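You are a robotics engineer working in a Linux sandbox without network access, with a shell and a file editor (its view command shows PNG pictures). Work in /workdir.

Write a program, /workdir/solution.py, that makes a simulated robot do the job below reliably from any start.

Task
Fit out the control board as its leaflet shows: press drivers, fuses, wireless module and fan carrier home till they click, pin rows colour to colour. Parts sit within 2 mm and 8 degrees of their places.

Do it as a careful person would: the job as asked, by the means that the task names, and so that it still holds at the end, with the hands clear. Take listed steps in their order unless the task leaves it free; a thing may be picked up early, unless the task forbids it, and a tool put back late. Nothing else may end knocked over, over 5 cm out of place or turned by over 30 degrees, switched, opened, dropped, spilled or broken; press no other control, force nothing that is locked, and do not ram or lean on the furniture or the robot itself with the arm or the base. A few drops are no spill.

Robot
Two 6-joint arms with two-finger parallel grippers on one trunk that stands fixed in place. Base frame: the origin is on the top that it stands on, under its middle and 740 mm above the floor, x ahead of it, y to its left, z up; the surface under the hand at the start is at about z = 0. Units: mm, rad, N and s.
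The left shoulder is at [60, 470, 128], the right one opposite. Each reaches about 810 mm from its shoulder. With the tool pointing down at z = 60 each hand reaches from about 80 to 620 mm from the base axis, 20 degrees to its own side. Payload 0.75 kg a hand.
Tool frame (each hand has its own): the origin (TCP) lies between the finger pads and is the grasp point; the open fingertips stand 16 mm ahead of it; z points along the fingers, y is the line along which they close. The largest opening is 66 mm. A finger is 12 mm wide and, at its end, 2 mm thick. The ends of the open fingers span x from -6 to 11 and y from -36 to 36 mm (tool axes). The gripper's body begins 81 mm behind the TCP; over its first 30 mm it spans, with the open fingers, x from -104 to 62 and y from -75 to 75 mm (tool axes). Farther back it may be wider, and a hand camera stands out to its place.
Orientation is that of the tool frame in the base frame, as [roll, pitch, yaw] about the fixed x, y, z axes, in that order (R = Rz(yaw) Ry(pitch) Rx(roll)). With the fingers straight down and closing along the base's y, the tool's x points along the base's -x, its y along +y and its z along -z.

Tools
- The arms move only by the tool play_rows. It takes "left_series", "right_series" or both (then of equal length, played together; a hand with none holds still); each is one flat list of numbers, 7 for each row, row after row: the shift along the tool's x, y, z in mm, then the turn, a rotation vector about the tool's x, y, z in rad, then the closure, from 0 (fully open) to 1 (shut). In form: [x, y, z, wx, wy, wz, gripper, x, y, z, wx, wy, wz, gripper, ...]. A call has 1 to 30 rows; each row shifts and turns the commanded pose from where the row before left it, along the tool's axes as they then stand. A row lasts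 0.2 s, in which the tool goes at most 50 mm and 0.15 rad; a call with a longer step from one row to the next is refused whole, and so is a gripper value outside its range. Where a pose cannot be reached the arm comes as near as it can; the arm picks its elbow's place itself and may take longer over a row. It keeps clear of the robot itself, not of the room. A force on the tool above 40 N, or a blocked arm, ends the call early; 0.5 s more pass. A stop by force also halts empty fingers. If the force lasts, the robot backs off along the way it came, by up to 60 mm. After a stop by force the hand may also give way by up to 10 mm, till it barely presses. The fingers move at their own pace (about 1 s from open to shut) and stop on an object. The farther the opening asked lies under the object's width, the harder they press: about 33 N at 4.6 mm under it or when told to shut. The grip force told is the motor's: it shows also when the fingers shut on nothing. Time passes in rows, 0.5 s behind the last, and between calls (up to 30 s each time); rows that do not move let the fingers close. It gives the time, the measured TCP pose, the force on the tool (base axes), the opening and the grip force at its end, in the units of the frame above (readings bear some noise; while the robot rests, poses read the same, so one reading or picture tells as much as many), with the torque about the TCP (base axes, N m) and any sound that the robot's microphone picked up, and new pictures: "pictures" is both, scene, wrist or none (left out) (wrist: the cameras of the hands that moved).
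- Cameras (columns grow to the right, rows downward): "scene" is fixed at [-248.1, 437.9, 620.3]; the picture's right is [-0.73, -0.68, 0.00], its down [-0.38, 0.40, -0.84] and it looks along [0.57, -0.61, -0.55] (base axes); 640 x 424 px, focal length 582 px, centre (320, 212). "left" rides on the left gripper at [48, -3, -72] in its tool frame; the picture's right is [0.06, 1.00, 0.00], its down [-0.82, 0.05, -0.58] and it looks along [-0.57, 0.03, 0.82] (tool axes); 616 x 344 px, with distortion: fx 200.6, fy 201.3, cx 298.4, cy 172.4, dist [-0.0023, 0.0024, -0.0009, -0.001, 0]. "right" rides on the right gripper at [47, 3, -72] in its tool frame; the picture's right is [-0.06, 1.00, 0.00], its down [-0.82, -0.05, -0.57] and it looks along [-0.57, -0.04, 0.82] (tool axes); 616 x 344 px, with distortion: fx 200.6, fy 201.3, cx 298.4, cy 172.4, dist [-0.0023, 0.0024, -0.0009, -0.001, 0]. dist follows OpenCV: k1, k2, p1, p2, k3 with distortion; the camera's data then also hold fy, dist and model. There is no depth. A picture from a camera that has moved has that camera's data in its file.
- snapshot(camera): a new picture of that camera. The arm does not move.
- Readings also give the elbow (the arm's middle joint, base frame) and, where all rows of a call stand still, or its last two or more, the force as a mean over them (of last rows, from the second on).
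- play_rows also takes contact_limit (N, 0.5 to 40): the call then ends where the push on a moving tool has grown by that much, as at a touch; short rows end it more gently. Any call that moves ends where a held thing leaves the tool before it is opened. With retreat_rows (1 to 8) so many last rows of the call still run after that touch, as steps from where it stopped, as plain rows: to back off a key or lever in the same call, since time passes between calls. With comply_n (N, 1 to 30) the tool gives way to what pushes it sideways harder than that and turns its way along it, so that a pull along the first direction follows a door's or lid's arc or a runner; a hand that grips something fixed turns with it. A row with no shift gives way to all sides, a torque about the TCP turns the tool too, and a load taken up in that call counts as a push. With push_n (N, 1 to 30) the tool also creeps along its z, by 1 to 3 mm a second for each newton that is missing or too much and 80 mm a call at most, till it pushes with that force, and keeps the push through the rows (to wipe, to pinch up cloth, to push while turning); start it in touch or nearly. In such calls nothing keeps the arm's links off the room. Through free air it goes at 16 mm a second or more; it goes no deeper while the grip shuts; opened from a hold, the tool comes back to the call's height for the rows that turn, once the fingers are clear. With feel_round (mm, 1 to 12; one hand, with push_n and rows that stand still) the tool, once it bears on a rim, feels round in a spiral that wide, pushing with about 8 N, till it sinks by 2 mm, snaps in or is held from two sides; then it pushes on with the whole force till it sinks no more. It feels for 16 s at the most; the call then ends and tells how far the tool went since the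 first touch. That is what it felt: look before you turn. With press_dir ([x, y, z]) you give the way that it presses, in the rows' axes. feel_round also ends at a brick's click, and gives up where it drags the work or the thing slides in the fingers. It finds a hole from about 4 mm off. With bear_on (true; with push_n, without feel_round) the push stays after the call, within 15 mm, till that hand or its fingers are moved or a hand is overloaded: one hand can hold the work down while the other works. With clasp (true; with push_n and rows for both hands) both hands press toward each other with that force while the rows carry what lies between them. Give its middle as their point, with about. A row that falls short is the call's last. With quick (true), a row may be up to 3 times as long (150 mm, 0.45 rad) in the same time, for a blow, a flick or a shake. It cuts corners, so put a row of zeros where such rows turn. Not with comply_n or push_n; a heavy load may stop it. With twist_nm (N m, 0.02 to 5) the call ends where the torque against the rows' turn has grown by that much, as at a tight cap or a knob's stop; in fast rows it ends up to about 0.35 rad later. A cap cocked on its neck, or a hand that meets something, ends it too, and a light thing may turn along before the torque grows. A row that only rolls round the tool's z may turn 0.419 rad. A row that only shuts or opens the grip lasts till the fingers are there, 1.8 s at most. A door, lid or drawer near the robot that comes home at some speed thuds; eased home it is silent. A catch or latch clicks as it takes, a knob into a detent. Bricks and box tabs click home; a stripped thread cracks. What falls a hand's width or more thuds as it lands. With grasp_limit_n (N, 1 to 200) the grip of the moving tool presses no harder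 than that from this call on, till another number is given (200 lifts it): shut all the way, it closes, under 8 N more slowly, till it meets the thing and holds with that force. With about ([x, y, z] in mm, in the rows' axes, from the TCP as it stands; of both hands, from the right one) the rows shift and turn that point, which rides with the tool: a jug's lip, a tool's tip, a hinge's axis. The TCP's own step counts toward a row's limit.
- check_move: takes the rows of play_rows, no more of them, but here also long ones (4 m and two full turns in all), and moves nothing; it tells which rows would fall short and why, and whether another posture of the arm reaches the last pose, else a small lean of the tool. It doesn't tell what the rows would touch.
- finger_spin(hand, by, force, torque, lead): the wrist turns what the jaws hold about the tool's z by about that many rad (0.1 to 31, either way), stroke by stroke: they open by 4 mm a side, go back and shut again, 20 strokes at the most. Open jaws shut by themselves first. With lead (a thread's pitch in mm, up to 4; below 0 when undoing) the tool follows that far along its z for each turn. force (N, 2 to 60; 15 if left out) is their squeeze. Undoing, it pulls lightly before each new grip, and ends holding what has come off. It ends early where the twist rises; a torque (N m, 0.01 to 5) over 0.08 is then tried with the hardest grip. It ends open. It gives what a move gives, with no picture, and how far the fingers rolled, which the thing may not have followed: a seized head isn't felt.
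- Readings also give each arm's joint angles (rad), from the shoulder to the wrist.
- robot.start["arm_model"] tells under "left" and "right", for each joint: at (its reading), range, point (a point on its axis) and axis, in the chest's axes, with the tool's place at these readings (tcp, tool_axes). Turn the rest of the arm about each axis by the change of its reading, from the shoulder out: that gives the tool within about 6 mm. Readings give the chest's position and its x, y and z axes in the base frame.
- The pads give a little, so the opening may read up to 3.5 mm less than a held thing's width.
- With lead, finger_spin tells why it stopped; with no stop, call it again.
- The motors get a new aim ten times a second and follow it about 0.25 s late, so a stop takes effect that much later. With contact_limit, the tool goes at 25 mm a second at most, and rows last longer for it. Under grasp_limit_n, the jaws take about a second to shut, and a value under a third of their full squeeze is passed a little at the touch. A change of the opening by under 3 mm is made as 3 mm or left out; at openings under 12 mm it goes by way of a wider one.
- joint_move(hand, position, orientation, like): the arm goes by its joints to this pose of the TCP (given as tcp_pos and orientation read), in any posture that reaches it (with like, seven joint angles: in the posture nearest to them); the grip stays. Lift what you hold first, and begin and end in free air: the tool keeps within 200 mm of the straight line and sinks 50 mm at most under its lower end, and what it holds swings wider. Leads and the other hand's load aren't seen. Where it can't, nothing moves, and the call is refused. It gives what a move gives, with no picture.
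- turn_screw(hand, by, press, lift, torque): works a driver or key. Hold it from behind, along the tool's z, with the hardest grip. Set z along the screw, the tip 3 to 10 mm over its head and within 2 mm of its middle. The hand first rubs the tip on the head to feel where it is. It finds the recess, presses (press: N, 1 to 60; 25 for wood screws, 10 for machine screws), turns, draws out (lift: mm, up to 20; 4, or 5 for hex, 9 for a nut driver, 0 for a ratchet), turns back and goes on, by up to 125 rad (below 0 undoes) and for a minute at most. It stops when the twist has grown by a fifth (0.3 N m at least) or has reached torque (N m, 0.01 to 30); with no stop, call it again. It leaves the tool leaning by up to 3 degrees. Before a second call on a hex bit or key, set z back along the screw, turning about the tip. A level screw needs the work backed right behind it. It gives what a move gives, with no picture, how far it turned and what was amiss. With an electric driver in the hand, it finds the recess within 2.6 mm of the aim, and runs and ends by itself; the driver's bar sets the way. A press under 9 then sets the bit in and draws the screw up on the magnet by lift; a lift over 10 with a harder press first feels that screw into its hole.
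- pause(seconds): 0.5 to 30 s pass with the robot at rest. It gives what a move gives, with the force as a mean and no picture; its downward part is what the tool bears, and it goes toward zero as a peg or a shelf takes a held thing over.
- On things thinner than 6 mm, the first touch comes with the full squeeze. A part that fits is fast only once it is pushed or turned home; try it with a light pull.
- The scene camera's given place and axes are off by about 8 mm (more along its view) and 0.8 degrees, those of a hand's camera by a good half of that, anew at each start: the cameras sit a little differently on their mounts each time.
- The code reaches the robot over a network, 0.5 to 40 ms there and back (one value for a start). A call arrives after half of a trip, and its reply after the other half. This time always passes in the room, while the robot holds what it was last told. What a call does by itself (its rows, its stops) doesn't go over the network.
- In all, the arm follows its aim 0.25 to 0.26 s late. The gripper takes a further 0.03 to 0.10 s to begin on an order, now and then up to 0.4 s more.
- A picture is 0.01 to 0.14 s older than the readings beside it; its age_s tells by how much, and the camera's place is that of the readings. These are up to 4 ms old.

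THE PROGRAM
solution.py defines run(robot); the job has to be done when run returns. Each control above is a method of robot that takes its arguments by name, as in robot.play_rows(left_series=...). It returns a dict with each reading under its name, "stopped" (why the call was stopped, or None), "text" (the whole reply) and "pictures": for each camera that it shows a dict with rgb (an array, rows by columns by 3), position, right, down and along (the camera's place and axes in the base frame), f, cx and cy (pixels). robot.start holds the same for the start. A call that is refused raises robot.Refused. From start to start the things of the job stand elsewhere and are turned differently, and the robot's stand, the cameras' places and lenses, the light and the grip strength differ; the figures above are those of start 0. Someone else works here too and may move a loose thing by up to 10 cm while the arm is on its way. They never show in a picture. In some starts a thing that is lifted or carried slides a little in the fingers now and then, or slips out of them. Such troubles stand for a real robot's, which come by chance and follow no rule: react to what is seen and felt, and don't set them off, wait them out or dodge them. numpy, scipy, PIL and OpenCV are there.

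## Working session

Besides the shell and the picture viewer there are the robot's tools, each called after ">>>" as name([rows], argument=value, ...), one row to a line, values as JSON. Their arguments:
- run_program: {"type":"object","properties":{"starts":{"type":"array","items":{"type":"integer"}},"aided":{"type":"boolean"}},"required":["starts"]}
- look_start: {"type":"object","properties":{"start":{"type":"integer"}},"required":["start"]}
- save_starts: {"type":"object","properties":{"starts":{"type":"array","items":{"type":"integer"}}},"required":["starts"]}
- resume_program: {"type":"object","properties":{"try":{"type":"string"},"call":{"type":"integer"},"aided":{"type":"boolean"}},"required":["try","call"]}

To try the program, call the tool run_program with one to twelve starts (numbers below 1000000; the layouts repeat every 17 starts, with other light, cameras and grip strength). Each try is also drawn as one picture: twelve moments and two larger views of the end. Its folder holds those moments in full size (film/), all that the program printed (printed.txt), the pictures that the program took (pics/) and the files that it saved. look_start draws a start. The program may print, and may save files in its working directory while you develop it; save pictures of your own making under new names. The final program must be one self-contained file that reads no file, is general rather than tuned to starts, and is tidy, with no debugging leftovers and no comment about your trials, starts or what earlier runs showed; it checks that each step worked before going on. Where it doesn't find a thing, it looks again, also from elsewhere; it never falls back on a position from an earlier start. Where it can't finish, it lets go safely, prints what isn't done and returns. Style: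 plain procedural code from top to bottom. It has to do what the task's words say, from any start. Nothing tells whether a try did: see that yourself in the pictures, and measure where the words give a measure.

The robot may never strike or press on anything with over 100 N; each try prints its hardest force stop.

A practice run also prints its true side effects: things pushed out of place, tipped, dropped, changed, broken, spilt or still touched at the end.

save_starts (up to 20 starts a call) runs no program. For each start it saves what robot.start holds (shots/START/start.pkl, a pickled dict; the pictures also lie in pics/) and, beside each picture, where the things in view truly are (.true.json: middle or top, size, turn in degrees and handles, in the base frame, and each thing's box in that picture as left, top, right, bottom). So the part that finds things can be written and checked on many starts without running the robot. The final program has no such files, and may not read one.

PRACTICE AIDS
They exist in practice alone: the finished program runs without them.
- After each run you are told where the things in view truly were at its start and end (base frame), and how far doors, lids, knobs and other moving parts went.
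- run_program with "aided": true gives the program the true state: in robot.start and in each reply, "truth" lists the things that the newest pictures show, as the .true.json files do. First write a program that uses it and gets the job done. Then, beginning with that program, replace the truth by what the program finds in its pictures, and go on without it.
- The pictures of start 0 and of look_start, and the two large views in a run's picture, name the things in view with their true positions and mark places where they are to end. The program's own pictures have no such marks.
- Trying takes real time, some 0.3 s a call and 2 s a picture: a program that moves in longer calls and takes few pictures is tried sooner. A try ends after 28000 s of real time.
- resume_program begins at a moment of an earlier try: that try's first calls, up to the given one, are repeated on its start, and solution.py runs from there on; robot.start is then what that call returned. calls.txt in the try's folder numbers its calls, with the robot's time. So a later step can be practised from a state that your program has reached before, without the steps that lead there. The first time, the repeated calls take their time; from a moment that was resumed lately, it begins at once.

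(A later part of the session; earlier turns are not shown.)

```bash
cd /workdir; cat src/a_base.py src/b_models.py
```

```text
"""Fit out the control board: four motor drivers, two fuses, wireless module, fan carrier.

Both wrist cameras find the things by comparing box models with the pictures. The bolted board
and tray serve to calibrate the arms. A part that lies on its side is picked by the left hand
and passed to the right one, which takes it from its top and presses it home.
"""
import itertools

import cv2
import numpy as np
from scipy.optimize import least_squares
from scipy.spatial.transform import Rotation

cv2.setNumThreads(1)

SIDE = {'left': 1.0, 'right': -1.0}
OTHER = {'left': 'right', 'right': 'left'}
UP = np.array([0.0, 0.0, 1.0])

link = {}       # the robot and the random numbers
arms = {}       # by hand: commanded pose, readings, calibration, what it holds
things = {}     # by name: kind and pose in the base frame


class Setback(Exception):
    """A step did not work; the part is looked for again."""


# ---------------------------------------------------------------- poses

def rot(vector):
    return cv2.Rodrigues(np.asarray(vector, float))[0]


def turn(axis, degrees):
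    return rot(np.radians(degrees) * np.eye(3)['xyz'.index(axis)])


def rotvec(R):
    return Rotation.from_matrix(R).as_rotvec()


def pose(R=None, p=(0, 0, 0)):
    T = np.eye(4)
    if R is not None:
        T[:3, :3] = R
    T[:3, 3] = p
    return T


def shift(x, y, z):
    return pose(None, (x, y, z))


def inv(T):
    return pose(T[:3, :3].T, -T[:3, :3].T @ T[:3, 3])


def apply(T, points):
    return np.asarray(points, float) @ T[:3, :3].T + T[:3, 3]


def nudge(T, step):
    """T moved by a shift and a rotation vector along its own axes."""
    return T @ pose(rot(step[3:]), step[:3])


def between(A, B):
    """The step that nudges A onto B."""
    D = inv(A) @ B
    return np.r_[D[:3, 3], rotvec(D[:3, :3])]


def apart(A, B):
    """Distance in mm and angle in degrees."""
    step = between(A, B)
    return np.linalg.norm(step[:3]), np.degrees(np.linalg.norm(step[3:]))


def carry_step(T):
    """Matrix that turns a step of a frame into the step of the frame fixed to it at T."""
    R = T[:3, :3].T
    return np.block([[R, -R @ np.cross(np.eye(3), T[:3, 3])], [np.zeros((3, 3)), R]])


def unit(vector):
    return np.asarray(vector, float) / np.linalg.norm(vector)


def heading(azimuth, elevation):
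    a, e = np.radians([azimuth, elevation])
    return np.array([np.cos(a) * np.cos(e), np.sin(a) * np.cos(e), np.sin(e)])


def axes(z, y):
    """Rotation with this z and, as near as may be, this y."""
    x = unit(np.cross(y, z))
    return np.array([x, np.cross(unit(z), x), unit(z)]).T


# ---------------------------------------------------------------- arms

JOINT_LOW = np.array([-2.0, -1.0, 0.3, -2.6, 0.25, -2.9])
JOINT_HIGH = np.array([2.6, 1.15, 2.75, 2.6, 2.1, 2.9])
FRICTION = np.array([3.5, 14.0, 8.0, 3.5, 3.5, 3.5]) / 1000     # rad that a joint trails its aim
QUARTER = pose(turn('y', 90))
TIP = shift(3.5, 0, 16)     # between the ends of the fingers


def forward(hand, q):
    s = -SIDE[hand]
    return (pose(rot([0, 0, s * q[0]]) @ rot([0, q[1], 0]), [60, -470 * s, 128])
            @ pose(rot([0, q[2] - np.pi / 2, 0]) @ rot([s * q[3], 0, 0]), [59.55, 0, 300])
            @ pose(rot([0, q[4], 0]) @ rot([s * q[5], 0, 0]), [300, 0, 0])
            @ shift(199.8, 0, 0) @ QUARTER)


def backward(hand, T):
    """Joint angles, elbow up, that put the tool at T; beyond reach the arm is stretched out."""
    s = -SIDE[hand]
    wrist = T[:3, 3] - 199.8 * T[:3, 2] - [60, -470 * s, 128]
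    swing, level = np.arctan2(wrist[1], wrist[0]), np.hypot(wrist[0], wrist[1])
    span, upper = np.linalg.norm(wrist), np.hypot(59.55, 300)
    rise = np.arctan2(wrist[2], level) + np.arccos(
        np.clip((upper ** 2 + span ** 2 - 300 ** 2) / (2 * upper * span), -1, 1))
    fall = np.arccos(np.clip((span ** 2 - upper ** 2 - 300 ** 2) / (2 * upper * 300), -1, 1)) - rise
    shoulder = np.pi / 2 - rise - np.arctan2(59.55, 300)
    R = (rot([0, 0, swing]) @ rot([0, fall, 0])).T @ T[:3, :3] @ QUARTER[:3, :3].T
    return np.array([s * swing, shoulder, fall - shoulder + np.pi / 2,
                     s * np.arctan2(R[1, 0], -R[2, 0]), np.arccos(np.clip(R[0, 0], -1, 1)),
                     s * np.arctan2(R[0, 1], R[0, 2])])


def tool_at(hand, q=None):
    """True pose of the tool at these readings, or at the latest ones."""
    return forward(hand, (arms[hand]['q'] if q is None else q) + arms[hand]['offsets'])


def joints_for(hand, T):
    """The readings at which the tool truly is at T."""
    return backward(hand, T) - arms[hand]['offsets']


def joint_room(hand, T):
    """Distance in rad from the nearest joint limit; negative where T cannot be reached."""
    q = joints_for(hand, T)
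    return min((q - JOINT_LOW).min(), (JOINT_HIGH - q).min())


def read_pose(reply, hand):
    return pose(Rotation.from_euler('xyz', reply[hand + '_orientation']).as_matrix(),
                reply[hand + '_tcp_pos'])


def note_readings(reply):
    for hand, arm in arms.items():
        arm['q'] = backward(hand, read_pose(reply, hand))
        arm['gap'] = reply[hand + '_finger_gap']
        arm['squeeze'] = reply[hand + '_gripper_force']
        arm['force'] = np.array(reply[hand + '_force'], float)


def play(hand, aims, pictures='none', **options):
    """Command one hand through these joint aims; returns the last reply."""
    arm = arms[hand]
    poses = [forward(hand, q) for q in aims]
    while True:
        batch, poses = poses[:30], poses[30:]
        rows = [np.r_[between(A, B), arm['grip']] for A, B in zip([arm['aim']] + batch, batch)]
        try:
            reply = link['robot'].play_rows(**{hand + '_series': np.ravel(rows).tolist()},
                                            pictures='none' if poses else pictures, **options)
        except link['robot'].Refused as refusal:
            raise Setback(str(refusal))
        note_readings(reply)
        link['clicks'] += any(line.startswith('heard') and 'snap' in line for line in reply['text'].splitlines())
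        if 'heard' in reply['text']: print('   HEARD', [l for l in reply['text'].splitlines() if 'heard' in l])  # DEBUG
        if reply['stopped']: print('   STOPPED', hand, reply['stopped'], arm['gap'], arm['force'])  # DEBUG
        distance, angle = apart(batch[-1], read_pose(reply, hand))
        lost = reply['stopped'] or 'push_n' in options or distance > 30 or angle > 8
        arm['aim'] = read_pose(reply, hand) if lost else batch[-1]
        if arm['holds'] and (arm['gap'] < 0.5 * arm['holds']['width'] or 'left the' in (reply['stopped'] or '')):
            arm['holds'] = None
            raise Setback('it slipped from the %s hand' % hand)
        if lost or not poses:
            return reply


def in_steps(hand, corners, pace):
    """Joint aims from the present one through these, in rows of at most pace mm."""
    aims, q = [], backward(hand, arms[hand]['aim'])
    for goal in corners:
        count = 1
        while True:
            qs = np.linspace(q, goal, count + 1)
            poses = [forward(hand, each) for each in qs]
            worst = (np.array([apart(A, B) for A, B in zip(poses, poses[1:])]) / [pace, 8.0]).max()
            if worst <= 1:
                break
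            count = max(count + 1, int(count * worst))
        aims += list(qs[1:])
        q = goal
    return aims


def lead(way):
    """How far each aim must lie ahead for the joints to go this way against their friction."""
    return FRICTION * np.clip(way / 0.002, -1, 1)


def swing(hand, stations, pace=42.0, **options):
    """Move by the joints through these readings; where they end corrects the notion of the aim."""
    arm, starts = arms[hand], [arms[hand]['q']] + stations
    aims = in_steps(hand, [b + lead(b - a) for a, b in zip(starts, stations)], pace)
    reply = play(hand, aims + aims[-1:], **options)
    if not reply['stopped']:
        moved = np.abs(starts[-1] - starts[-2]) > 2 * FRICTION
        arm['aim'] = forward(hand, backward(hand, arm['aim']) + 0.5 * moved * np.clip(arm['q'] - stations[-1], -0.04, 0.04))
    return reply


def glide(hand, T, pace=15.0, **options):
    """Move the tool to T on a straight line."""
    A = tool_at(hand)
    step = between(A, T)
    count = int(np.ceil(max(np.linalg.norm(step[:3]) / 30, np.linalg.norm(step[3:]) / 0.15, 1)))
    return swing(hand, [joints_for(hand, nudge(A, step * (i + 1) / count)) for i in range(count)], pace, **options)


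def settle(hand, T, within=0.8, lever=30.0):
    """Glide to T and make up for what is left without the shoulder's lift, which sticks the most.

    Errors of angle count as they would at the end of this lever."""
    def miss(q):
        return between(tool_at(hand, q) @ TIP, T @ TIP) * [1, 1, 1, lever, lever, lever]

    arm = arms[hand]
    glide(hand, T, 8)
    for _ in range(4):
        q, aim = arm['q'], backward(hand, arm['aim'])
        rates = np.array([miss(q) - miss(q + 1e-4 * each) for each in np.diag([1, 0, 1, 1, 1, 1])]).T / 1e-4
        way = np.linalg.solve(rates.T @ rates + 10 ** 2 * np.eye(6), rates.T @ miss(q))
        if np.linalg.norm(rates @ way) < within:
            return
        slack = np.clip(FRICTION - (aim - q) * np.sign(way), 0, 2 * FRICTION)
        play(hand, [aim + 0.8 * way + 0.6 * slack * np.clip(way / 0.002, -1, 1)])


def stay(hand, rows=1, **options):
    return play(hand, [backward(hand, arms[hand]['aim'])] * rows, **options)


def open_to(hand, gap):
    """The fingers go to this gap during the next rows."""
    arms[hand]['grip'] = float(np.clip(1 - gap / 66.0, 0, 1))


def set_gap(hand, gap):
    open_to(hand, gap)
    stay(hand)


# ---------------------------------------------------------------- pictures

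# Sections of a finger in the tool frame: z, the span in x, the span in y beyond half the gap.
FINGER = np.array([[16, -1.6, 8.5, 0.1, 1.5], [-24, -16.0, 16.4, 4.1, 19.7],
                   [-44, -23.2, 25.0, 6.1, 29.0], [-72, -33.3, 25.0, 8.9, 32.0]])


def finger_corners(gap, sign, margin=0.0):
    """Corners of the sections of one finger, grown by margin."""
    return np.array([[[x, sign * (gap / 2 + y), z + margin]
                      for x in (x0 - margin, x1 + margin) for y in (y0 - margin, y1 + margin)]
                     for z, x0, x1, y0, y1 in FINGER])


def view_from(reply, hand):
    """A picture without distortion, with the readings that go with it."""
    picture = reply['pictures'][hand]
    K = np.array([[picture['f'], 0, picture['cx']], [0, picture.get('fy', picture['f']), picture['cy']],
                  [0, 0, 1.0]])
    maps = cv2.initUndistortRectifyMap(K, np.array(picture.get('dist', np.zeros(5)), float), None, K,
                                       picture['rgb'].shape[1::-1], cv2.CV_32FC1)
    rgb = cv2.remap(np.ascontiguousarray(picture['rgb']), *maps, cv2.INTER_CUBIC,
                    borderMode=cv2.BORDER_REPLICATE)
    return dict(hand=hand, rgb=rgb, K=K, q={h: arms[h]['q'] for h in arms},
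                gap={h: arms[h]['gap'] for h in arms})


def snap(hand):
    return view_from(link['robot'].snapshot(camera=hand), hand)


def camera_of(view):
    hand = view['hand']
    return tool_at(hand, view['q'][hand]) @ arms[hand]['mount']


def pixels(K, points):
    depth = np.maximum(points[..., 2:], 3.0)
    return points[..., :2] / depth * [K[0, 0], K[1, 1]] + K[:2, 2]


def fill_hull(mask, K, points):
    points = points[points[:, 2] > 3]
    if len(points):
        outline = cv2.convexHull(np.clip(pixels(K, points) * 8, -3e4, 3e4).astype(np.int32))
        cv2.fillConvexPoly(mask, outline, 0, shift=3)


def unhidden(view):
    """1 where the fingers of neither hand are in the way."""
    mask = np.ones(view['rgb'].shape[:2], np.uint8)
    to_camera = inv(camera_of(view))
    for hand in arms:
        T = to_camera @ tool_at(hand, view['q'][hand])
        for sign in (1, -1):
            corners = apply(T, finger_corners(view['gap'][hand], sign, 0.8 if hand == view['hand'] else 2.0))
            for near, far in zip(corners, corners[1:]):
                fill_hull(mask, view['K'], np.linspace(near, far, 8).reshape(-1, 3))
    return mask


def looking_at(hand, target, distance, azimuth, elevation, low=0.0):
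    """Tool pose whose camera sees target from that side; low turns the view past it."""
    away = heading(azimuth, elevation)
    R = turn('z', azimuth + 180) @ turn('y', elevation - 55 - low) @ np.diag([-1.0, 1.0, -1.0])
    return pose(R, np.asarray(target) + distance * away - R @ arms[hand]['mount'][:3, 3])


def begin(robot):
    link.update(robot=robot, random=np.random.default_rng(0), clicks=0, clutter=np.zeros(MAP_SHAPE, np.float32))
    things.clear()
    for hand in SIDE:
        picture, tool = robot.start['pictures'][hand], read_pose(robot.start, hand)
        R = Rotation.from_matrix(np.array([picture['right'], picture['down'], picture['along']]).T)
        mount = inv(tool) @ pose(R.as_matrix(), picture['position'])
        arms[hand] = dict(aim=tool, grip=0.0, offsets=np.zeros(6), mount=mount, holds=None)
    note_readings(robot.start)
# ---------------------------------------------------------------- what the things look like

(TABLE, ORANGE, GREEN, RED, BLACK, WHITE, YELLOW, PINK, BLUE, GOLD, NAVY, STEEL, BRASS, ANY) = range(14)

# Colour against that of the table, least and most brightness of a face, spread of the hue.
COLOURS = np.array([
    [1.00, 1.00, 1.00, 0.45, 1.20, 0.035], [1.58, 0.78, 0.36, 0.28, 1.40, 0.11],
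    [0.38, 0.62, 0.44, 0.40, 2.00, 0.12], [1.45, 0.42, 0.41, 0.22, 1.60, 0.14],
    [0.43, 0.39, 0.38, 0.20, 1.45, 0.09], [1.85, 1.72, 1.58, 0.33, 1.40, 0.05],
    [1.62, 1.25, 0.33, 0.35, 1.40, 0.10], [1.50, 0.95, 1.05, 0.25, 1.40, 0.08],
    [0.27, 0.56, 1.06, 0.30, 1.80, 0.13], [1.25, 0.86, 0.17, 0.30, 1.80, 0.12],
    [0.35, 0.41, 0.66, 0.35, 1.50, 0.10], [1.15, 1.09, 1.05, 0.45, 2.00, 0.05],
    [1.00, 0.84, 0.60, 0.30, 1.90, 0.12]])

# The leaflet's order: each part's kind and the place of its underside on the board.
SOCKET_TOP = 20.7
JOBS = {'driver X': ('blue', 17.6, 51, SOCKET_TOP), 'driver Y': ('blue', 17.6, 17, SOCKET_TOP),
        'driver Z': ('blue', 17.6, -17, SOCKET_TOP), 'driver E': ('gold', 17.6, -51, SOCKET_TOP),
        '10 A fuse': ('red', -27.3, 52.05, 20.55), '20 A fuse': ('yellow', -27.3, 16, 20.55),
        'wireless module': ('module', -26.3, -46.1, SOCKET_TOP), 'fan carrier': ('carrier', 17.55, 0, 16.5)}


def blocks(colour, xs, ys, length, width, z0, z1):
    """A group of equal boxes, one at each x and y."""
    return [[x - length / 2, y - width / 2, z0, x + length / 2, y + width / 2, z1, colour]
            for x in np.atleast_1d(xs) for y in np.atleast_1d(ys)]


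def spaced(count, pitch):
    return (np.arange(count) - (count - 1) / 2) * pitch


def both(a):
    return np.array([-a, a])


def header(colour, x, ys, length, width, pins, rows):
    """Sockets with a coloured and a black row of holes."""
    ys = np.atleast_1d(ys)
    return [blocks(colour, x, ys + width / 4, length, width / 2, 11.9, SOCKET_TOP),
            blocks(BLACK, x, ys - width / 4, length, width / 2, 11.9, SOCKET_TOP),
            blocks(BLACK, x + spaced(pins, 2.54), ys + rows / 2, 2.0, 2.0, SOCKET_TOP, SOCKET_TOP + 0.02)]


def board_shape():
    groups = [blocks(ORANGE, -0.8, 0, 111.4, 188.4, 0, 3.7), blocks(GREEN, 0, 0, 100.4, 144.2, 10.3, 11.9),
              blocks(BLACK, 0, 0, 97.4, 141.2, 3.7, 10.3), blocks(WHITE, 42.6, spaced(4, 34), 6.3, 13.3, 11.9, 19.1),
              blocks(BLACK, -24.5, -15, 13.8, 13.8, 11.9, 13.8)]
    groups += header(RED, 17.6, spaced(4, 34), 24.6, 19.4, 8, 12.7) + header(WHITE, -26.3, -46.1, 29.7, 24.5, 10, 17.8)
    for colour, y in ((RED, 52.05), (YELLOW, 16.0)):
        groups += [blocks(colour, -27.3, y, 10.1, 23.1, 11.9, 20.55),
                   blocks(BLACK, -27.3, y + both(4.6), 1.8, 5.95, 20.55, 20.57)]
    for y in both(1):
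        groups += [blocks(ORANGE, 17.6, 83.9 * y, 48.2, 16, 3.7, 16.5), blocks(ORANGE, 0, 104.5 * y, 23.8, 23.8, 0, 3.7),
                   blocks(BLACK, 17.55 + both(14), 84 * y, 5.75, 5.75, 16.5, 16.52)]
    return groups


def tray_shape():
    ys = spaced(4, 45)
    return ([blocks(BLACK, 0.1, 0, 93.6, 171.4, 0, 5)] + [blocks(PINK, 26, y, 34, 30, 5, 14) for y in ys]
            + [blocks(PINK, -26, y, 34, 30, 5, 14) for y in ys[1:]]
            + [blocks(BLACK, 26, np.add.outer(ys, both(6.35)).ravel(), 20.9, 2.6, 14, 14.02),
               blocks(BLACK, -26, ys[1] + both(8.9), 25.9, 2.6, 14, 14.02),
               blocks(BLACK, -26, np.add.outer(ys[2:], both(4.6)).ravel(), 2.4, 6.6, 14, 14.02)])


def driver_shape(sink, plate):
    return [blocks(RED, 0, 6.35, 20.3, 2.5, 0, 2.35), blocks(BLACK, 0, -6.35, 20.3, 2.5, 0, 2.35),
            blocks(plate, 0, 0, 20.3, 15.3, 2.35, 3.95), blocks(BLACK, 0, 0, 9, 9, 3.95, 5.05),
            blocks(sink, 0, 0, 14.9, 11.2, 5.05, 16.9), blocks(sink, 0, spaced(4, 2.25), 14.94, 1.4, 6.9, 16.92),
            blocks(BRASS, spaced(8, 2.54), both(6.35), 1.1, 1.1, -6, 0)]


def module_shape():
    return [blocks(WHITE, 0, 8.9, 25.4, 2.3, 0, 2.8), blocks(BLACK, 0, -8.9, 25.4, 2.3, 0, 2.8),
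            blocks(NAVY, 0, 0, 25.4, 20.2, 2.8, 4.4), blocks(WHITE, 0, 8.9, 25.4, 2.35, 4.4, 4.95),
            blocks(BLACK, 0, -8.9, 25.4, 2.35, 4.4, 4.95), blocks(STEEL, -3.2, 0, 16, 13.6, 4.4, 8.35),
            blocks(STEEL, 9.1, 0, 5.5, 14, 4.4, 4.45), blocks(BRASS, spaced(10, 2.54), both(8.9), 0.7, 0.7, -6, 0)]


def fuse_shape(colour):
    return [blocks(colour, 0, 0, 4.85, 19, 0, 12.15), blocks(STEEL, 0, both(4.6), 1.1, 5.4, -6.3, 0)]


def carrier_shape():
    return [blocks(WHITE, 0, 0, 43.8, 180, 26, 30), blocks(WHITE, 0, both(84.1), 43, 11.8, 0, 26),
            blocks(BLACK, 0, 0, 39.8, 39.8, 30, 39.6), blocks(WHITE, both(14), both(84), 4.6, 4.6, -8, 0)]


def leaflet_shape():
    """A sheet that leans back on its stand, as a flight of steps."""
    return [[[0.5 * z, -210, z, 190, 210, z + 12, ANY] for z in range(0, 264, 12)]]
```

```bash
cd /workdir; cat src/c_see.py src/d_fit.py
```

```text
# ---------------------------------------------------------------- models

CORNERS = np.array(list(itertools.product((0, 1), repeat=3)))
DIRECTIONS = np.array([heading(137.508 * i, np.degrees(np.arcsin((i + 0.5) / 40 - 1))) for i in range(80)])
models = {}


def corners_of(boxes):
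    return boxes[:, None, :3] * (1 - CORNERS) + boxes[:, None, 3:6] * CORNERS


def surface_points(boxes, count):
    """Evenly spread points on the boxes: place, normal and colour."""
    sizes = boxes[:, 3:6] - boxes[:, :3]
    areas = sizes.prod(1)[:, None] / sizes
    counts = np.diff(np.round(np.r_[0, np.cumsum(np.repeat(areas, 2))] * count / areas.sum() / 2))
    rows = []
    for (box, k, side), n in zip(itertools.product(boxes, range(3), (0, 1)), counts.astype(int)):
        i = np.arange(n) + 0.5
        part = np.roll(np.c_[np.full(n, side), i / max(n, 1), (i * 0.618034) % 1], k, axis=1)
        normal = np.eye(3)[k] * (2 * side - 1)
        rows.append(np.c_[box[:3] + part * (box[3:6] - box[:3]) + 0.005 * normal,
                          np.tile(np.r_[normal, box[6]], (n, 1))])
    return np.vstack(rows), 2 * areas.sum() / count


def box_model(groups):
    boxes = np.array([box for group in groups for box in group], float)
    group = np.repeat(np.arange(len(groups)), [len(g) for g in groups])
    low, high = boxes[:, :3].min(0), boxes[:, 3:6].max(0)
    return dict(boxes=boxes, group=np.r_[0, (3 * group[:, None] + [1, 2, 3]).ravel()],
                middle=(low + high) / 2, radius=np.linalg.norm(high - low) / 2, pins=-low[2])


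def build_model(groups, count, **facts):
    """Boxes, and surface points with the directions from which each is seen."""
    model = dict(box_model(groups), **facts)
    boxes = model['boxes']
    corners = corners_of(boxes).reshape(-1, 3)
    model['hull'] = corners[np.unique((corners @ DIRECTIONS.T).argmax(0))]
    points, area = surface_points(boxes, count)
    seen = []
    for d in DIRECTIONS + 1e-4:
        a, b = (boxes[:, :3] - points[:, None, :3]) / d, (boxes[:, 3:6] - points[:, None, :3]) / d
        enter, leave = np.minimum(a, b).max(2), np.maximum(a, b).min(2)
        seen.append(~((enter < leave) & (leave > 0)).any(1) | (points[:, 3:6] @ d < 0))
    keep = (np.array(seen) & (DIRECTIONS @ points[:, 3:6].T > 0)).any(0)
    model.update(points=points[keep, :3].astype(np.float32), normals=points[keep, 3:6].astype(np.float32),
                 colours=points[keep, 6].astype(int), seen=np.array(seen, np.float32)[:, keep] * area)
    return model


def build_models():
    """All kinds of things; rests are the ways in which a loose one may lie, each with its odds."""
    def tumbled(side, end, odds):
        return dict(rests=[turn('x', a) for a in (0, side, -side, 180)] + [turn('y', a) for a in both(end)], odds=odds)

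    driver = tumbled(101, 102, [0.97, 1, 1, 0.97, 0.9, 0.9])
    fuse = dict(rests=[turn('y', 90), turn('y', -90), turn('x', 90), turn('x', -90), turn('x', 180), np.eye(3)],
                odds=[1, 1, 0.9, 0.9, 0.9, 0.85])
    models.update(board=build_model(board_shape(), 3000), tray=build_model(tray_shape(), 3000),
                  blue=build_model(driver_shape(BLUE, WHITE), 1100, **driver),
                  gold=build_model(driver_shape(GOLD, BLACK), 1100, **driver),
                  module=build_model(module_shape(), 1100, **tumbled(88, 88, [1, 0.9, 0.9, 0.95, 0.85, 0.85])),
                  red=build_model(fuse_shape(RED), 500, **fuse), yellow=build_model(fuse_shape(YELLOW), 500, **fuse),
                  carrier=build_model(carrier_shape(), 1200, rests=[np.eye(3)]),
                  leaflet=build_model(leaflet_shape(), 14000))


def window(view, model, T, pad):
    """The part of the picture that the model covers at T (camera frame)."""
    uv = pixels(view['K'], apply(T, corners_of(model['boxes']).reshape(-1, 3)))
    size = view['rgb'].shape[1::-1]
    return np.r_[np.clip(uv.min(0) - pad, 0, size), np.clip(uv.max(0) + pad + 1, 0, size)].astype(int)


def rays(view, win, fine):
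    K = view['K']
    u, v = (win[k] - 0.5 + (np.arange((win[k + 2] - win[k]) * fine) + 0.5) / fine for k in (0, 1))
    x, y = np.meshgrid((u - K[0, 2]) / K[0, 0], (v - K[1, 2]) / K[1, 1])
    return np.dstack([x, y, np.ones_like(x)]).astype(np.float32)


def render(view, model, T, win, fine):
    """Face numbers (0 for none) and depths of the model at T (camera frame)."""
    boxes = model['boxes']
    inverse = [1 / (c + np.float32(1e-9))
               for c in cv2.split(cv2.transform(rays(view, win, fine), T[:3, :3].T.astype(np.float32)))]
    corners = apply(T, corners_of(boxes))
    uv = (pixels(view['K'], corners) - win[:2] + 0.5) * fine
    low, high = np.maximum(uv.min(1) - 1, 0).astype(int), np.maximum(uv.max(1) + 2, 0).astype(int)
    sides = (boxes[:, :6] - np.tile(inv(T)[:3, 3], 2)).astype(np.float32)
    face, depth = np.zeros(inverse[0].shape, np.int32), np.full(inverse[0].shape, 1e4, np.float32)
    for i in np.nonzero(corners[..., 2].min(1) > 3)[0]:
        part = np.s_[low[i, 1]:high[i, 1], low[i, 0]:high[i, 0]]
        a, b = ([sides[i, k + j] * inverse[k][part] for k in range(3)] for j in (0, 3))
        enter = [np.minimum(a[k], b[k]) for k in range(3)]
        near = np.maximum(np.maximum(enter[0], enter[1]), enter[2])
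        far = np.minimum(np.minimum(np.maximum(a[0], b[0]), np.maximum(a[1], b[1])), np.maximum(a[2], b[2]))
        hit = (near < far) & (near < depth[part])
        np.copyto(depth[part], near, where=hit)
        np.copyto(face[part], 3 * i + np.where(near == enter[2], 3, 1 + (near == enter[1])), where=hit,
                  casting='unsafe')
    return face, depth


def blur(image, sigma):
    return cv2.GaussianBlur(image, (0, 0), sigma) if sigma > 0 else image


# ---------------------------------------------------------------- colours

def hue_and_light(rgb):
    logs = np.log(rgb + np.float32(0.06))
    return (np.stack([logs[..., 0] - logs[..., 2], logs[..., 1] - (logs[..., 0] + logs[..., 2]) / 2], -1),
            np.log(rgb.mean(-1) + np.float32(0.06)))


def table_colour(views):
    """The most common colour of the table top in these pictures."""
    samples = []
    for view in views:
        C = camera_of(view)
        d = rays(view, whole(view), 1)[::4, ::4] @ C[:3, :3].T
        P = C[:3, 3] + d * C[2, 3] / np.maximum(-d[..., 2:], 1e-3)
        samples.append(view['rgb'][::4, ::4][(unhidden(view)[::4, ::4] > 0) & (np.abs(P[..., 0] - 250) < 180)
                                             & (np.abs(P[..., 1]) < 400)])
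    samples = np.vstack(samples).astype(np.float32)
    for _ in range(3):
        middle = np.median(samples, axis=0)
        samples = samples[np.linalg.norm(hue_and_light(samples / middle)[0], axis=1) < 0.1]
    return middle


def cut(image, win):
    return image[win[1]:win[3], win[0]:win[2]]


def lighting(view):
    """How brightly the table is lit around each pixel."""
    if 'light' not in view:
        rgb = view['rgb'][2::4, 2::4] / arms[view['hand']]['table']
        hue, light = hue_and_light(rgb)
        table = (np.linalg.norm(hue, axis=2) < 0.05) & (np.abs(light + 0.05) < 0.55) & (unhidden(view)[2::4, 2::4] > 0)
        sums = np.dstack([table * rgb.mean(2), table]).astype(np.float32)
        sums = blur(sums, 5) + 0.1 * sums.mean((0, 1)) + 0.003
        view['light'] = sums[..., 0] / sums[..., 1]
    return cv2.resize(view['light'], view['rgb'].shape[1::-1])


def likeness(view, win):
    """How much each pixel looks like each of the colours, from 0 to 1."""
    rgb = blur(cut(view['rgb'], win).astype(np.float32), 0.5) / arms[view['hand']]['table']
    rgb /= cut(lighting(view), win)[..., None]
    hue, light = hue_and_light(rgb)
    u, v = cv2.split(hue)
    maps = []
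    for row in COLOURS.astype(np.float32):
        own = hue_and_light(row[:3])[0]
        darkest, brightest = hue_and_light(row[3:5, None] * row[:3])[1]
        along = np.clip((u * own[0] + v * own[1]) / (own @ own), 0.6, 1.35) if own @ own > 0.16 else 1
        off = ((u - along * own[0]) ** 2 + (v - along * own[1]) ** 2) / row[5] ** 2
        off = 1 + (off + ((light - np.clip(light, darkest, brightest)) / 0.12) ** 2) / 6
        maps.append(1 / (off * off * off))
    return np.array(maps, np.float32)


def whole(view):
    return np.r_[0, 0, view['rgb'].shape[1::-1]]


def halved(view):
    K = np.array([[0.5, 0, -0.25], [0, 0.5, -0.25], [0, 0, 1]]) @ view['K']
    return dict(view, rgb=cv2.resize(view['rgb'], None, fx=0.5, fy=0.5, interpolation=cv2.INTER_AREA), K=K)


def model_of(name):
    return models[things[name]['kind']]


def backdrop(view, win, known):
    """Colours of the known things, the table being all else."""
    colour, depth = np.full((win[3] - win[1], win[2] - win[0]), TABLE), np.float32(1e4)
    for name in known:
        face, near = render(view, model_of(name), inv(camera_of(view)) @ things[name]['pose'], win, 1)
        colour = np.where(near < depth, model_of(name)['boxes'][(face - 1) // 3, 6].astype(int), colour)
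        depth = np.minimum(depth, near)
    return colour


def usualness(like, colour):
    """How well the colours that are expected, give or take two pixels, explain each pixel."""
    usual = (colour == ANY).astype(np.float32)
    for k in np.setdiff1d(colour, [ANY]):
        usual = np.maximum(usual, like[k] * cv2.dilate((colour == k).astype(np.uint8), np.ones((5, 5), np.uint8)))
    return usual


def clue_from(view, win, known=()):
    """For each colour, how much better it explains each pixel than the known things do."""
    like = likeness(view, win)
    usual = usualness(like, backdrop(view, win, known))
    free = cut(unhidden(view), win).astype(np.float32)
    free[[0, -1]] = free[:, [0, -1]] = 0
    maps = (1 - usual) * (1.2 * like + 0.2 - 0.5 * like.max(0)) - 0.9 * usual * (1 - like)
    maps = np.vstack([[usual - 1], maps[1:], [1 - 4 * usual]]) * free
    K = view['K'] - np.c_[np.zeros((3, 2)), [win[0], win[1], 0]]
    return dict(K=K, to_camera=inv(camera_of(view)), free=free, maps=maps, soft=0, softened=maps)


def clues_around(views, point, radius, known):
    """Clues from those pictures that show this place."""
    clues, ball = [], dict(boxes=np.r_[[-radius] * 3, [radius] * 3][None])
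    for view in views:
        middle = apply(inv(camera_of(view)), point)
        win = window(view, ball, shift(*middle), 0)
        if middle[2] > 30 and min(win[2:] - win[:2]) > 12:
            clues.append(clue_from(view, win, known))
    return clues
# ---------------------------------------------------------------- finding a pose by its colours

def softened(clue, soft):
    if soft != clue['soft']:
        maps = np.array([blur(each, soft) for each in clue['maps']])
        maps[:, [0, -1]] = maps[:, :, [0, -1]] = 0
        clue.update(soft=soft, softened=maps)
    return clue['softened']


def rate(clues, model, poses, soft=0, stride=1, share=False):
    """Sum of the clues over the pixels that the model covers at each pose.

    With share, also the number of those pixels that are in view."""
    points, normals = model['points'][::stride], model['normals'][::stride]
    total, count = np.zeros(len(poses)), np.zeros(len(poses))
    for clue, first in itertools.product(clues, range(0, len(poses), 400)):
        maps = softened(clue, soft)
        height, width = maps.shape[1:]
        T = clue['to_camera'] @ poses[first:first + 400]
        eye = -np.einsum('nji,nj->ni', T[:, :3, :3], T[:, :3, 3]).astype(np.float32)
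        P = (clue['K'] @ T[:, :3]).astype(np.float32)
        u, v, z = (P[:, k, :3] @ points.T + P[:, k, 3:] for k in range(3))
        z = 1 / np.maximum(z, 20)
        u, v = np.clip(u * z, 0, width - 1), np.clip(v * z, 0, height - 1)
        area = model['seen'][((eye - model['middle']) @ DIRECTIONS.T).argmax(1), ::stride]
        area = area * np.maximum(eye @ normals.T - (points * normals).sum(1), 0) * z * z * z
        rows = v + (model['colours'][::stride] * height).astype(np.float32)
        value = cv2.remap(maps.reshape(-1, width), u, rows, cv2.INTER_LINEAR)
        scale = stride * clue['K'][0, 0] ** 2
        total[first:first + 400] += (area * value).sum(1) * scale
        if share:
            count[first:first + 400] += (area * cv2.remap(clue['free'], u, v, cv2.INTER_LINEAR)).sum(1) * scale
    return (total, count) if share else total


def varied(T, middle, frame, steps):
    """T shifted and turned about the model's middle by each step, given in frame."""
    poses = np.tile(np.eye(4), (len(steps), 1, 1))
    poses[:, :3, :3] = Rotation.from_rotvec(np.radians(steps[:, 3:]) @ frame.T).as_matrix() @ T[:3, :3]
    poses[:, :3, 3] = apply(T, middle) + steps[:, :3] @ frame.T - poses[:, :3, :3] @ middle
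    return poses


def climb(clues, model, T, spread, softs, frame=np.eye(3), trust=None):
    """Improve a pose by drawing ever closer around the best draws; trust weighs each pose."""
    mean, shape = np.zeros(6), np.eye(6)
    for soft in softs:
        draws = mean + link['random'].standard_normal((120, 6)) @ np.linalg.cholesky(shape).T
        poses = varied(T, model['middle'], frame, draws * spread)
        score = rate(clues, model, poses, soft, 2 if soft > 1 else 1)
        score += 0.01 * np.abs(score.max()) * ((trust(poses) if trust else 0) - 0.3 * (draws ** 2).sum(1))
        best = draws[np.argsort(-score)[:15]]
        shape = 0.3 * shape + 0.7 * ((best - mean).T @ (best - mean)) / len(best) + 1e-4 * np.eye(6)
        mean = best[:10].mean(0)
    return varied(T, model['middle'], frame, mean[None] * spread)[0]


def distinct(poses, scores, count, distance, angle):
    """The best poses that differ from each other."""
    chosen = []
    for T in poses[np.argsort(-scores)[:400]]:
        if len(chosen) < count and all((np.array(apart(T, U)) > [distance, angle]).any() for U in chosen):
            chosen.append(T)
    return chosen


def spread_out(model, rests, xs, ys, yaws):
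    """The model resting in each way at each place with each yaw."""
    turns = np.array([turn('z', yaw) @ R for R in rests for yaw in yaws])
    places = np.array(list(itertools.product(xs, ys, [0.0])))
    poses = np.tile(np.eye(4), (len(turns), len(places), 1, 1))
    poses[..., :3, :3] = turns[:, None]
    poses[..., :3, 3] = places - (turns @ model['middle'])[:, None]
    poses[..., 2, 3] = -(turns[:, 2] @ corners_of(model['boxes']).reshape(-1, 3).T).min(1)[:, None]
    return poses.reshape(-1, 4, 4)


# ---------------------------------------------------------------- refining a pose by its edges

def shrink(image, fine):
    return cv2.resize(image, (image.shape[1] // fine, image.shape[0] // fine), interpolation=cv2.INTER_AREA)


def painted(seen, group, free, fine):
    """The groups of faces in the colours that suit the picture best, before what lies around."""
    def mean(image):
        image = cv2.resize(image, group.shape[::-1], interpolation=cv2.INTER_NEAREST).reshape(-1, 3)
        return np.stack([np.bincount(group.ravel(), image[:, k] * weight) for k in range(3)], 1) / count

    weight = cv2.resize(free, group.shape[::-1], interpolation=cv2.INTER_NEAREST).ravel()
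    count = np.bincount(group.ravel(), weight)[:, None] + 1e-3
    outside = shrink((group == 0).astype(np.float32), fine)
    clear = ((blur(outside, 1.1) > 0.97) * free + np.float32(1e-6))[..., None]
    around = np.dstack([seen * clear, clear])
    around = blur(around, 2.0) + 1e-3 * cv2.blur(cv2.blur(around, (15, 15)), (15, 15))
    around = around[..., :3] / around[..., 3:]
    colours = mean(seen).astype(np.float32)
    for _ in range(4):
        colours[0], used = 0, colours
        drawn = blur(shrink(colours[group], fine) + around * outside[..., None], 0.7)
        colours = np.clip(colours + 1.2 * mean(np.clip(seen - drawn, -40, 40)), 0, 255).astype(np.float32)
    return drawn, used, around


def edge_terms(view, model, T, soft, free):
    """Rows of the least squares problem for a step of the model at T (camera frame)."""
    win, fine = window(view, model, T, 6), 2
    if min(win[2:] - win[:2]) < 8:
        return np.zeros((1, 6)), np.ones(1), None
    face, depth = render(view, model, T, win, fine)
    seen, free = cut(view['rgb'], win).astype(np.float32), cut(free, win).astype(np.float32)
    drawn, colours, around = painted(seen, model['group'][face], free, fine)
    miss, drawn = (blur(a, soft) - 0.9 * blur(a, 2.5 + 2 * soft) for a in ((seen - drawn) * free[..., None], drawn))
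    du, dv = cv2.Sobel(drawn, -1, 1, 0, ksize=1) / 2, cv2.Sobel(drawn, -1, 0, 1, ksize=1) / 2
    steep = (du * du + dv * dv).sum(2)
    depth = cv2.erode(depth[1::2, 1::2].copy(), np.ones((int(2 * soft + 3) * 2 + 1,) * 2, np.uint8))
    allowed = (8 / (1 + soft)) ** 2 + blur(steep, 1 + soft) * (0.5 + soft) ** 2
    weight = free * (depth < 5e3) / (1 + blur((miss * miss).sum(2), 1 + soft) / allowed)
    use = (weight > 0.02) & (steep > 2 / (1 + soft) ** 2)
    ray, z, root = rays(view, win, 1)[use], depth[use][:, None], np.sqrt(weight[use])[:, None]
    gu, gv = du[use] * view['K'][0, 0] * root / z, dv[use] * view['K'][1, 1] * root / z
    slope = np.stack([gu, gv, -gu * ray[:, :1] - gv * ray[:, 1:2]], -1) @ T[:3, :3]
    J = -np.concatenate([slope, np.cross(apply(inv(T), ray * z)[:, None], slope)], -1)
    return J.reshape(-1, 6), (miss[use] * root).ravel(), dict(win=win, use=use, root=root, colours=colours, around=around)


def clear_of(view, names):
    """1 where neither fingers nor these things are seen."""
    mask = unhidden(view)
    for name in names:
        T = inv(camera_of(view)) @ things[name]['pose']
        for corners in corners_of(model_of(name)['boxes'] + np.r_[[-1.2] * 3, [1.2] * 3, 0]):
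            fill_hull(mask, view['K'], apply(T, corners))
    return mask


def refine(views, model, T, softs=(1.5, 0.7, 0.7, 0, 0, 0), leeway=(8, 8, 8, 20, 20, 20), masks=None,
           ground=None):
    """The pose, held within leeway (mm and degrees, model axes), whose edges suit the pictures best.

    The last picture tells the place; the other cameras may stand a little beside their readings.
    With a ground, the model is drawn to rest on it."""
    def stiffness(sigma):
        return np.diag(1 / (np.array(sigma) * np.r_[[1.0] * 3, [np.pi / 180] * 3]) ** 2)

    first, n = T, len(views)
    masks = masks or [unhidden(view) for view in views]
    loose = [stiffness([0.8] * 3 + [0.4] * 3)] * (n - 1) + [stiffness([0.02] * 6)]
    cameras, offsets = [inv(camera_of(view)) for view in views], np.zeros((n, 6))
    for soft in softs:
        A, b = np.zeros((n + 1, 6, n + 1, 6)), np.zeros((n + 1, 6))
        A[n, :, n], b[n] = stiffness(leeway), stiffness(leeway) @ between(T, first)
        for i, view in enumerate(views):
            J, miss, _ = edge_terms(view, model, cameras[i] @ nudge(T, offsets[i]), soft, masks[i])
            noise = 8 * (1 + soft) ** 2 * (miss @ miss + 50) / max(len(miss), 1)
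            for j, k in itertools.product((i, n), repeat=2):
                A[j, :, k] += J.T @ J / noise + (loose[i] if j == k == i else 0)
            b[[i, n]] += 1.2 * J.T @ miss / noise
            b[i] -= loose[i] @ offsets[i]
        if ground is not None:
            points = np.vstack([model['points'], model['hull']])
            heights = apply(T, points)[:, 2] - on_map(ground, apply(T, points))
            slope = np.r_[T[2, :3], np.cross(points[heights < heights.min() + 1].mean(0), T[2, :3])]
            A[n, :, n] += np.outer(slope, slope) / 0.5 ** 2
            b[n] -= slope * np.clip(heights.min(), -3, 3) / 0.5 ** 2
        step = np.linalg.solve(A.reshape(6 * n + 6, -1), b.ravel()).reshape(-1, 6)
        T, offsets = nudge(T, step[n]), offsets + step[:n]
    return T


# ---------------------------------------------------------------- calibration

def calibrate_mount(hand, views):
    """Shift the camera on its mount till the open fingers' outline lies on that in the pictures."""
    grey = blur(np.mean([view['rgb'].mean(2) for view in views], 0).astype(np.float32), 0.7)
    K, to_camera, half = views[0]['K'], inv(arms[hand]['mount']), views[0]['gap'][hand] / 2
    points, normals = [], []
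    for sign in (1, -1):
        edges = [([7.0, 0.15, 16], [-0.1, 0.15, 16], -1), ([-2.3, 0.35, 14], [-17.8, 4.65, -29], -1),
                 ([8.9, 2.3, 14], [14.8, 15.8, -16], 1)]
        for a, b, outward in edges:
            line = (np.linspace(a, b, 16) + [0, half, 0]) * [1, sign, 1]
            along = unit(np.diff(pixels(K, apply(to_camera, line[[0, -1]])), axis=0)[0])
            points.append(line)
            normals.append(np.tile(outward * sign * np.array([along[1], -along[0]]), (16, 1)))
    points, normals, best = np.vstack(points), np.vstack(normals), np.zeros(3)
    for pitch, count, reach, image in ((0.8, 29, 2.0, np.log(grey + 20)), (0.25, 13, 1.2, grey), (0.06, 11, 1.0, grey)):
        shifts = best + np.array(list(itertools.product(spaced(count, pitch), repeat=3))) * [1, 1, 2]
        uv = pixels(K, apply(to_camera, points - shifts[:, None]))
        outer, inner = (cv2.remap(image, (uv + side * normals).astype(np.float32), None, cv2.INTER_CUBIC,
                                  borderMode=cv2.BORDER_REPLICATE) for side in (reach, -reach))
        best = shifts[(outer - inner).sum(1).argmax()]
    arms[hand]['mount'] = arms[hand]['first mount'] = shift(*best) @ arms[hand]['mount']


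def sighting(view, name, T, mask):
    """Points of a fixed thing at T and their pixels, or None where too little of it is seen."""
    model, T = model_of(name), inv(camera_of(view)) @ T
    points = model['points'][model['normals'][:, 2] > 0.5].astype(float)
    uv = pixels(view['K'], apply(T, points))
    shown = cv2.remap(mask, uv[None].astype(np.float32), None, cv2.INTER_NEAREST)[0] > 0
    if shown.mean() < 0.4:
        return None
    pick = np.nonzero(shown)[0][::shown.sum() // 20]
    return dict(name=name, hand=view['hand'], q=view['q'][view['hand']], K=view['K'], points=points[pick], uv=uv[pick])


def calibrate_arms(sightings):
    """Joint offsets, camera turns and places of the fixed things that suit all sightings."""
    names = sorted({seen['name'] for seen in sightings})

    def adopt(x):
        for i, arm in enumerate(arms.values()):
            arm['offsets'] = x[9 * i:9 * i + 6]
            arm['mount'] = TIP @ pose(rot(x[9 * i + 6:9 * i + 9])) @ inv(TIP) @ arm['first mount']
        for name, (px, py, yaw) in zip(names, x[18:].reshape(-1, 3)):
            things[name]['pose'] = pose(rot([0, 0, yaw]), [px, py, 0])

    def misses(x):
        adopt(x)
        rows = [x[:18] / np.tile([0.02, 0.01, 0.01, 0.05, 0.03, 0.04, 0.006, 0.006, 0.006], 2)]
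        for seen in sightings:
            T = inv(tool_at(seen['hand'], seen['q']) @ arms[seen['hand']]['mount']) @ things[seen['name']]['pose']
            miss = (pixels(seen['K'], apply(T, seen['points'])) - seen['uv']).ravel()
            seen['miss'] = np.sqrt(np.mean(miss ** 2))
            rows.append(miss / np.sqrt(1 + seen['miss'] / 0.7))
        return np.concatenate(rows)

    start = [np.r_[arm['offsets'], 0, 0, 0] for arm in arms.values()]
    start += [np.r_[things[name]['pose'][:2, 3], rotvec(things[name]['pose'][:3, :3])[2]] for name in names]
    misses(least_squares(misses, np.concatenate(start), method='lm', xtol=1e-5).x)
```

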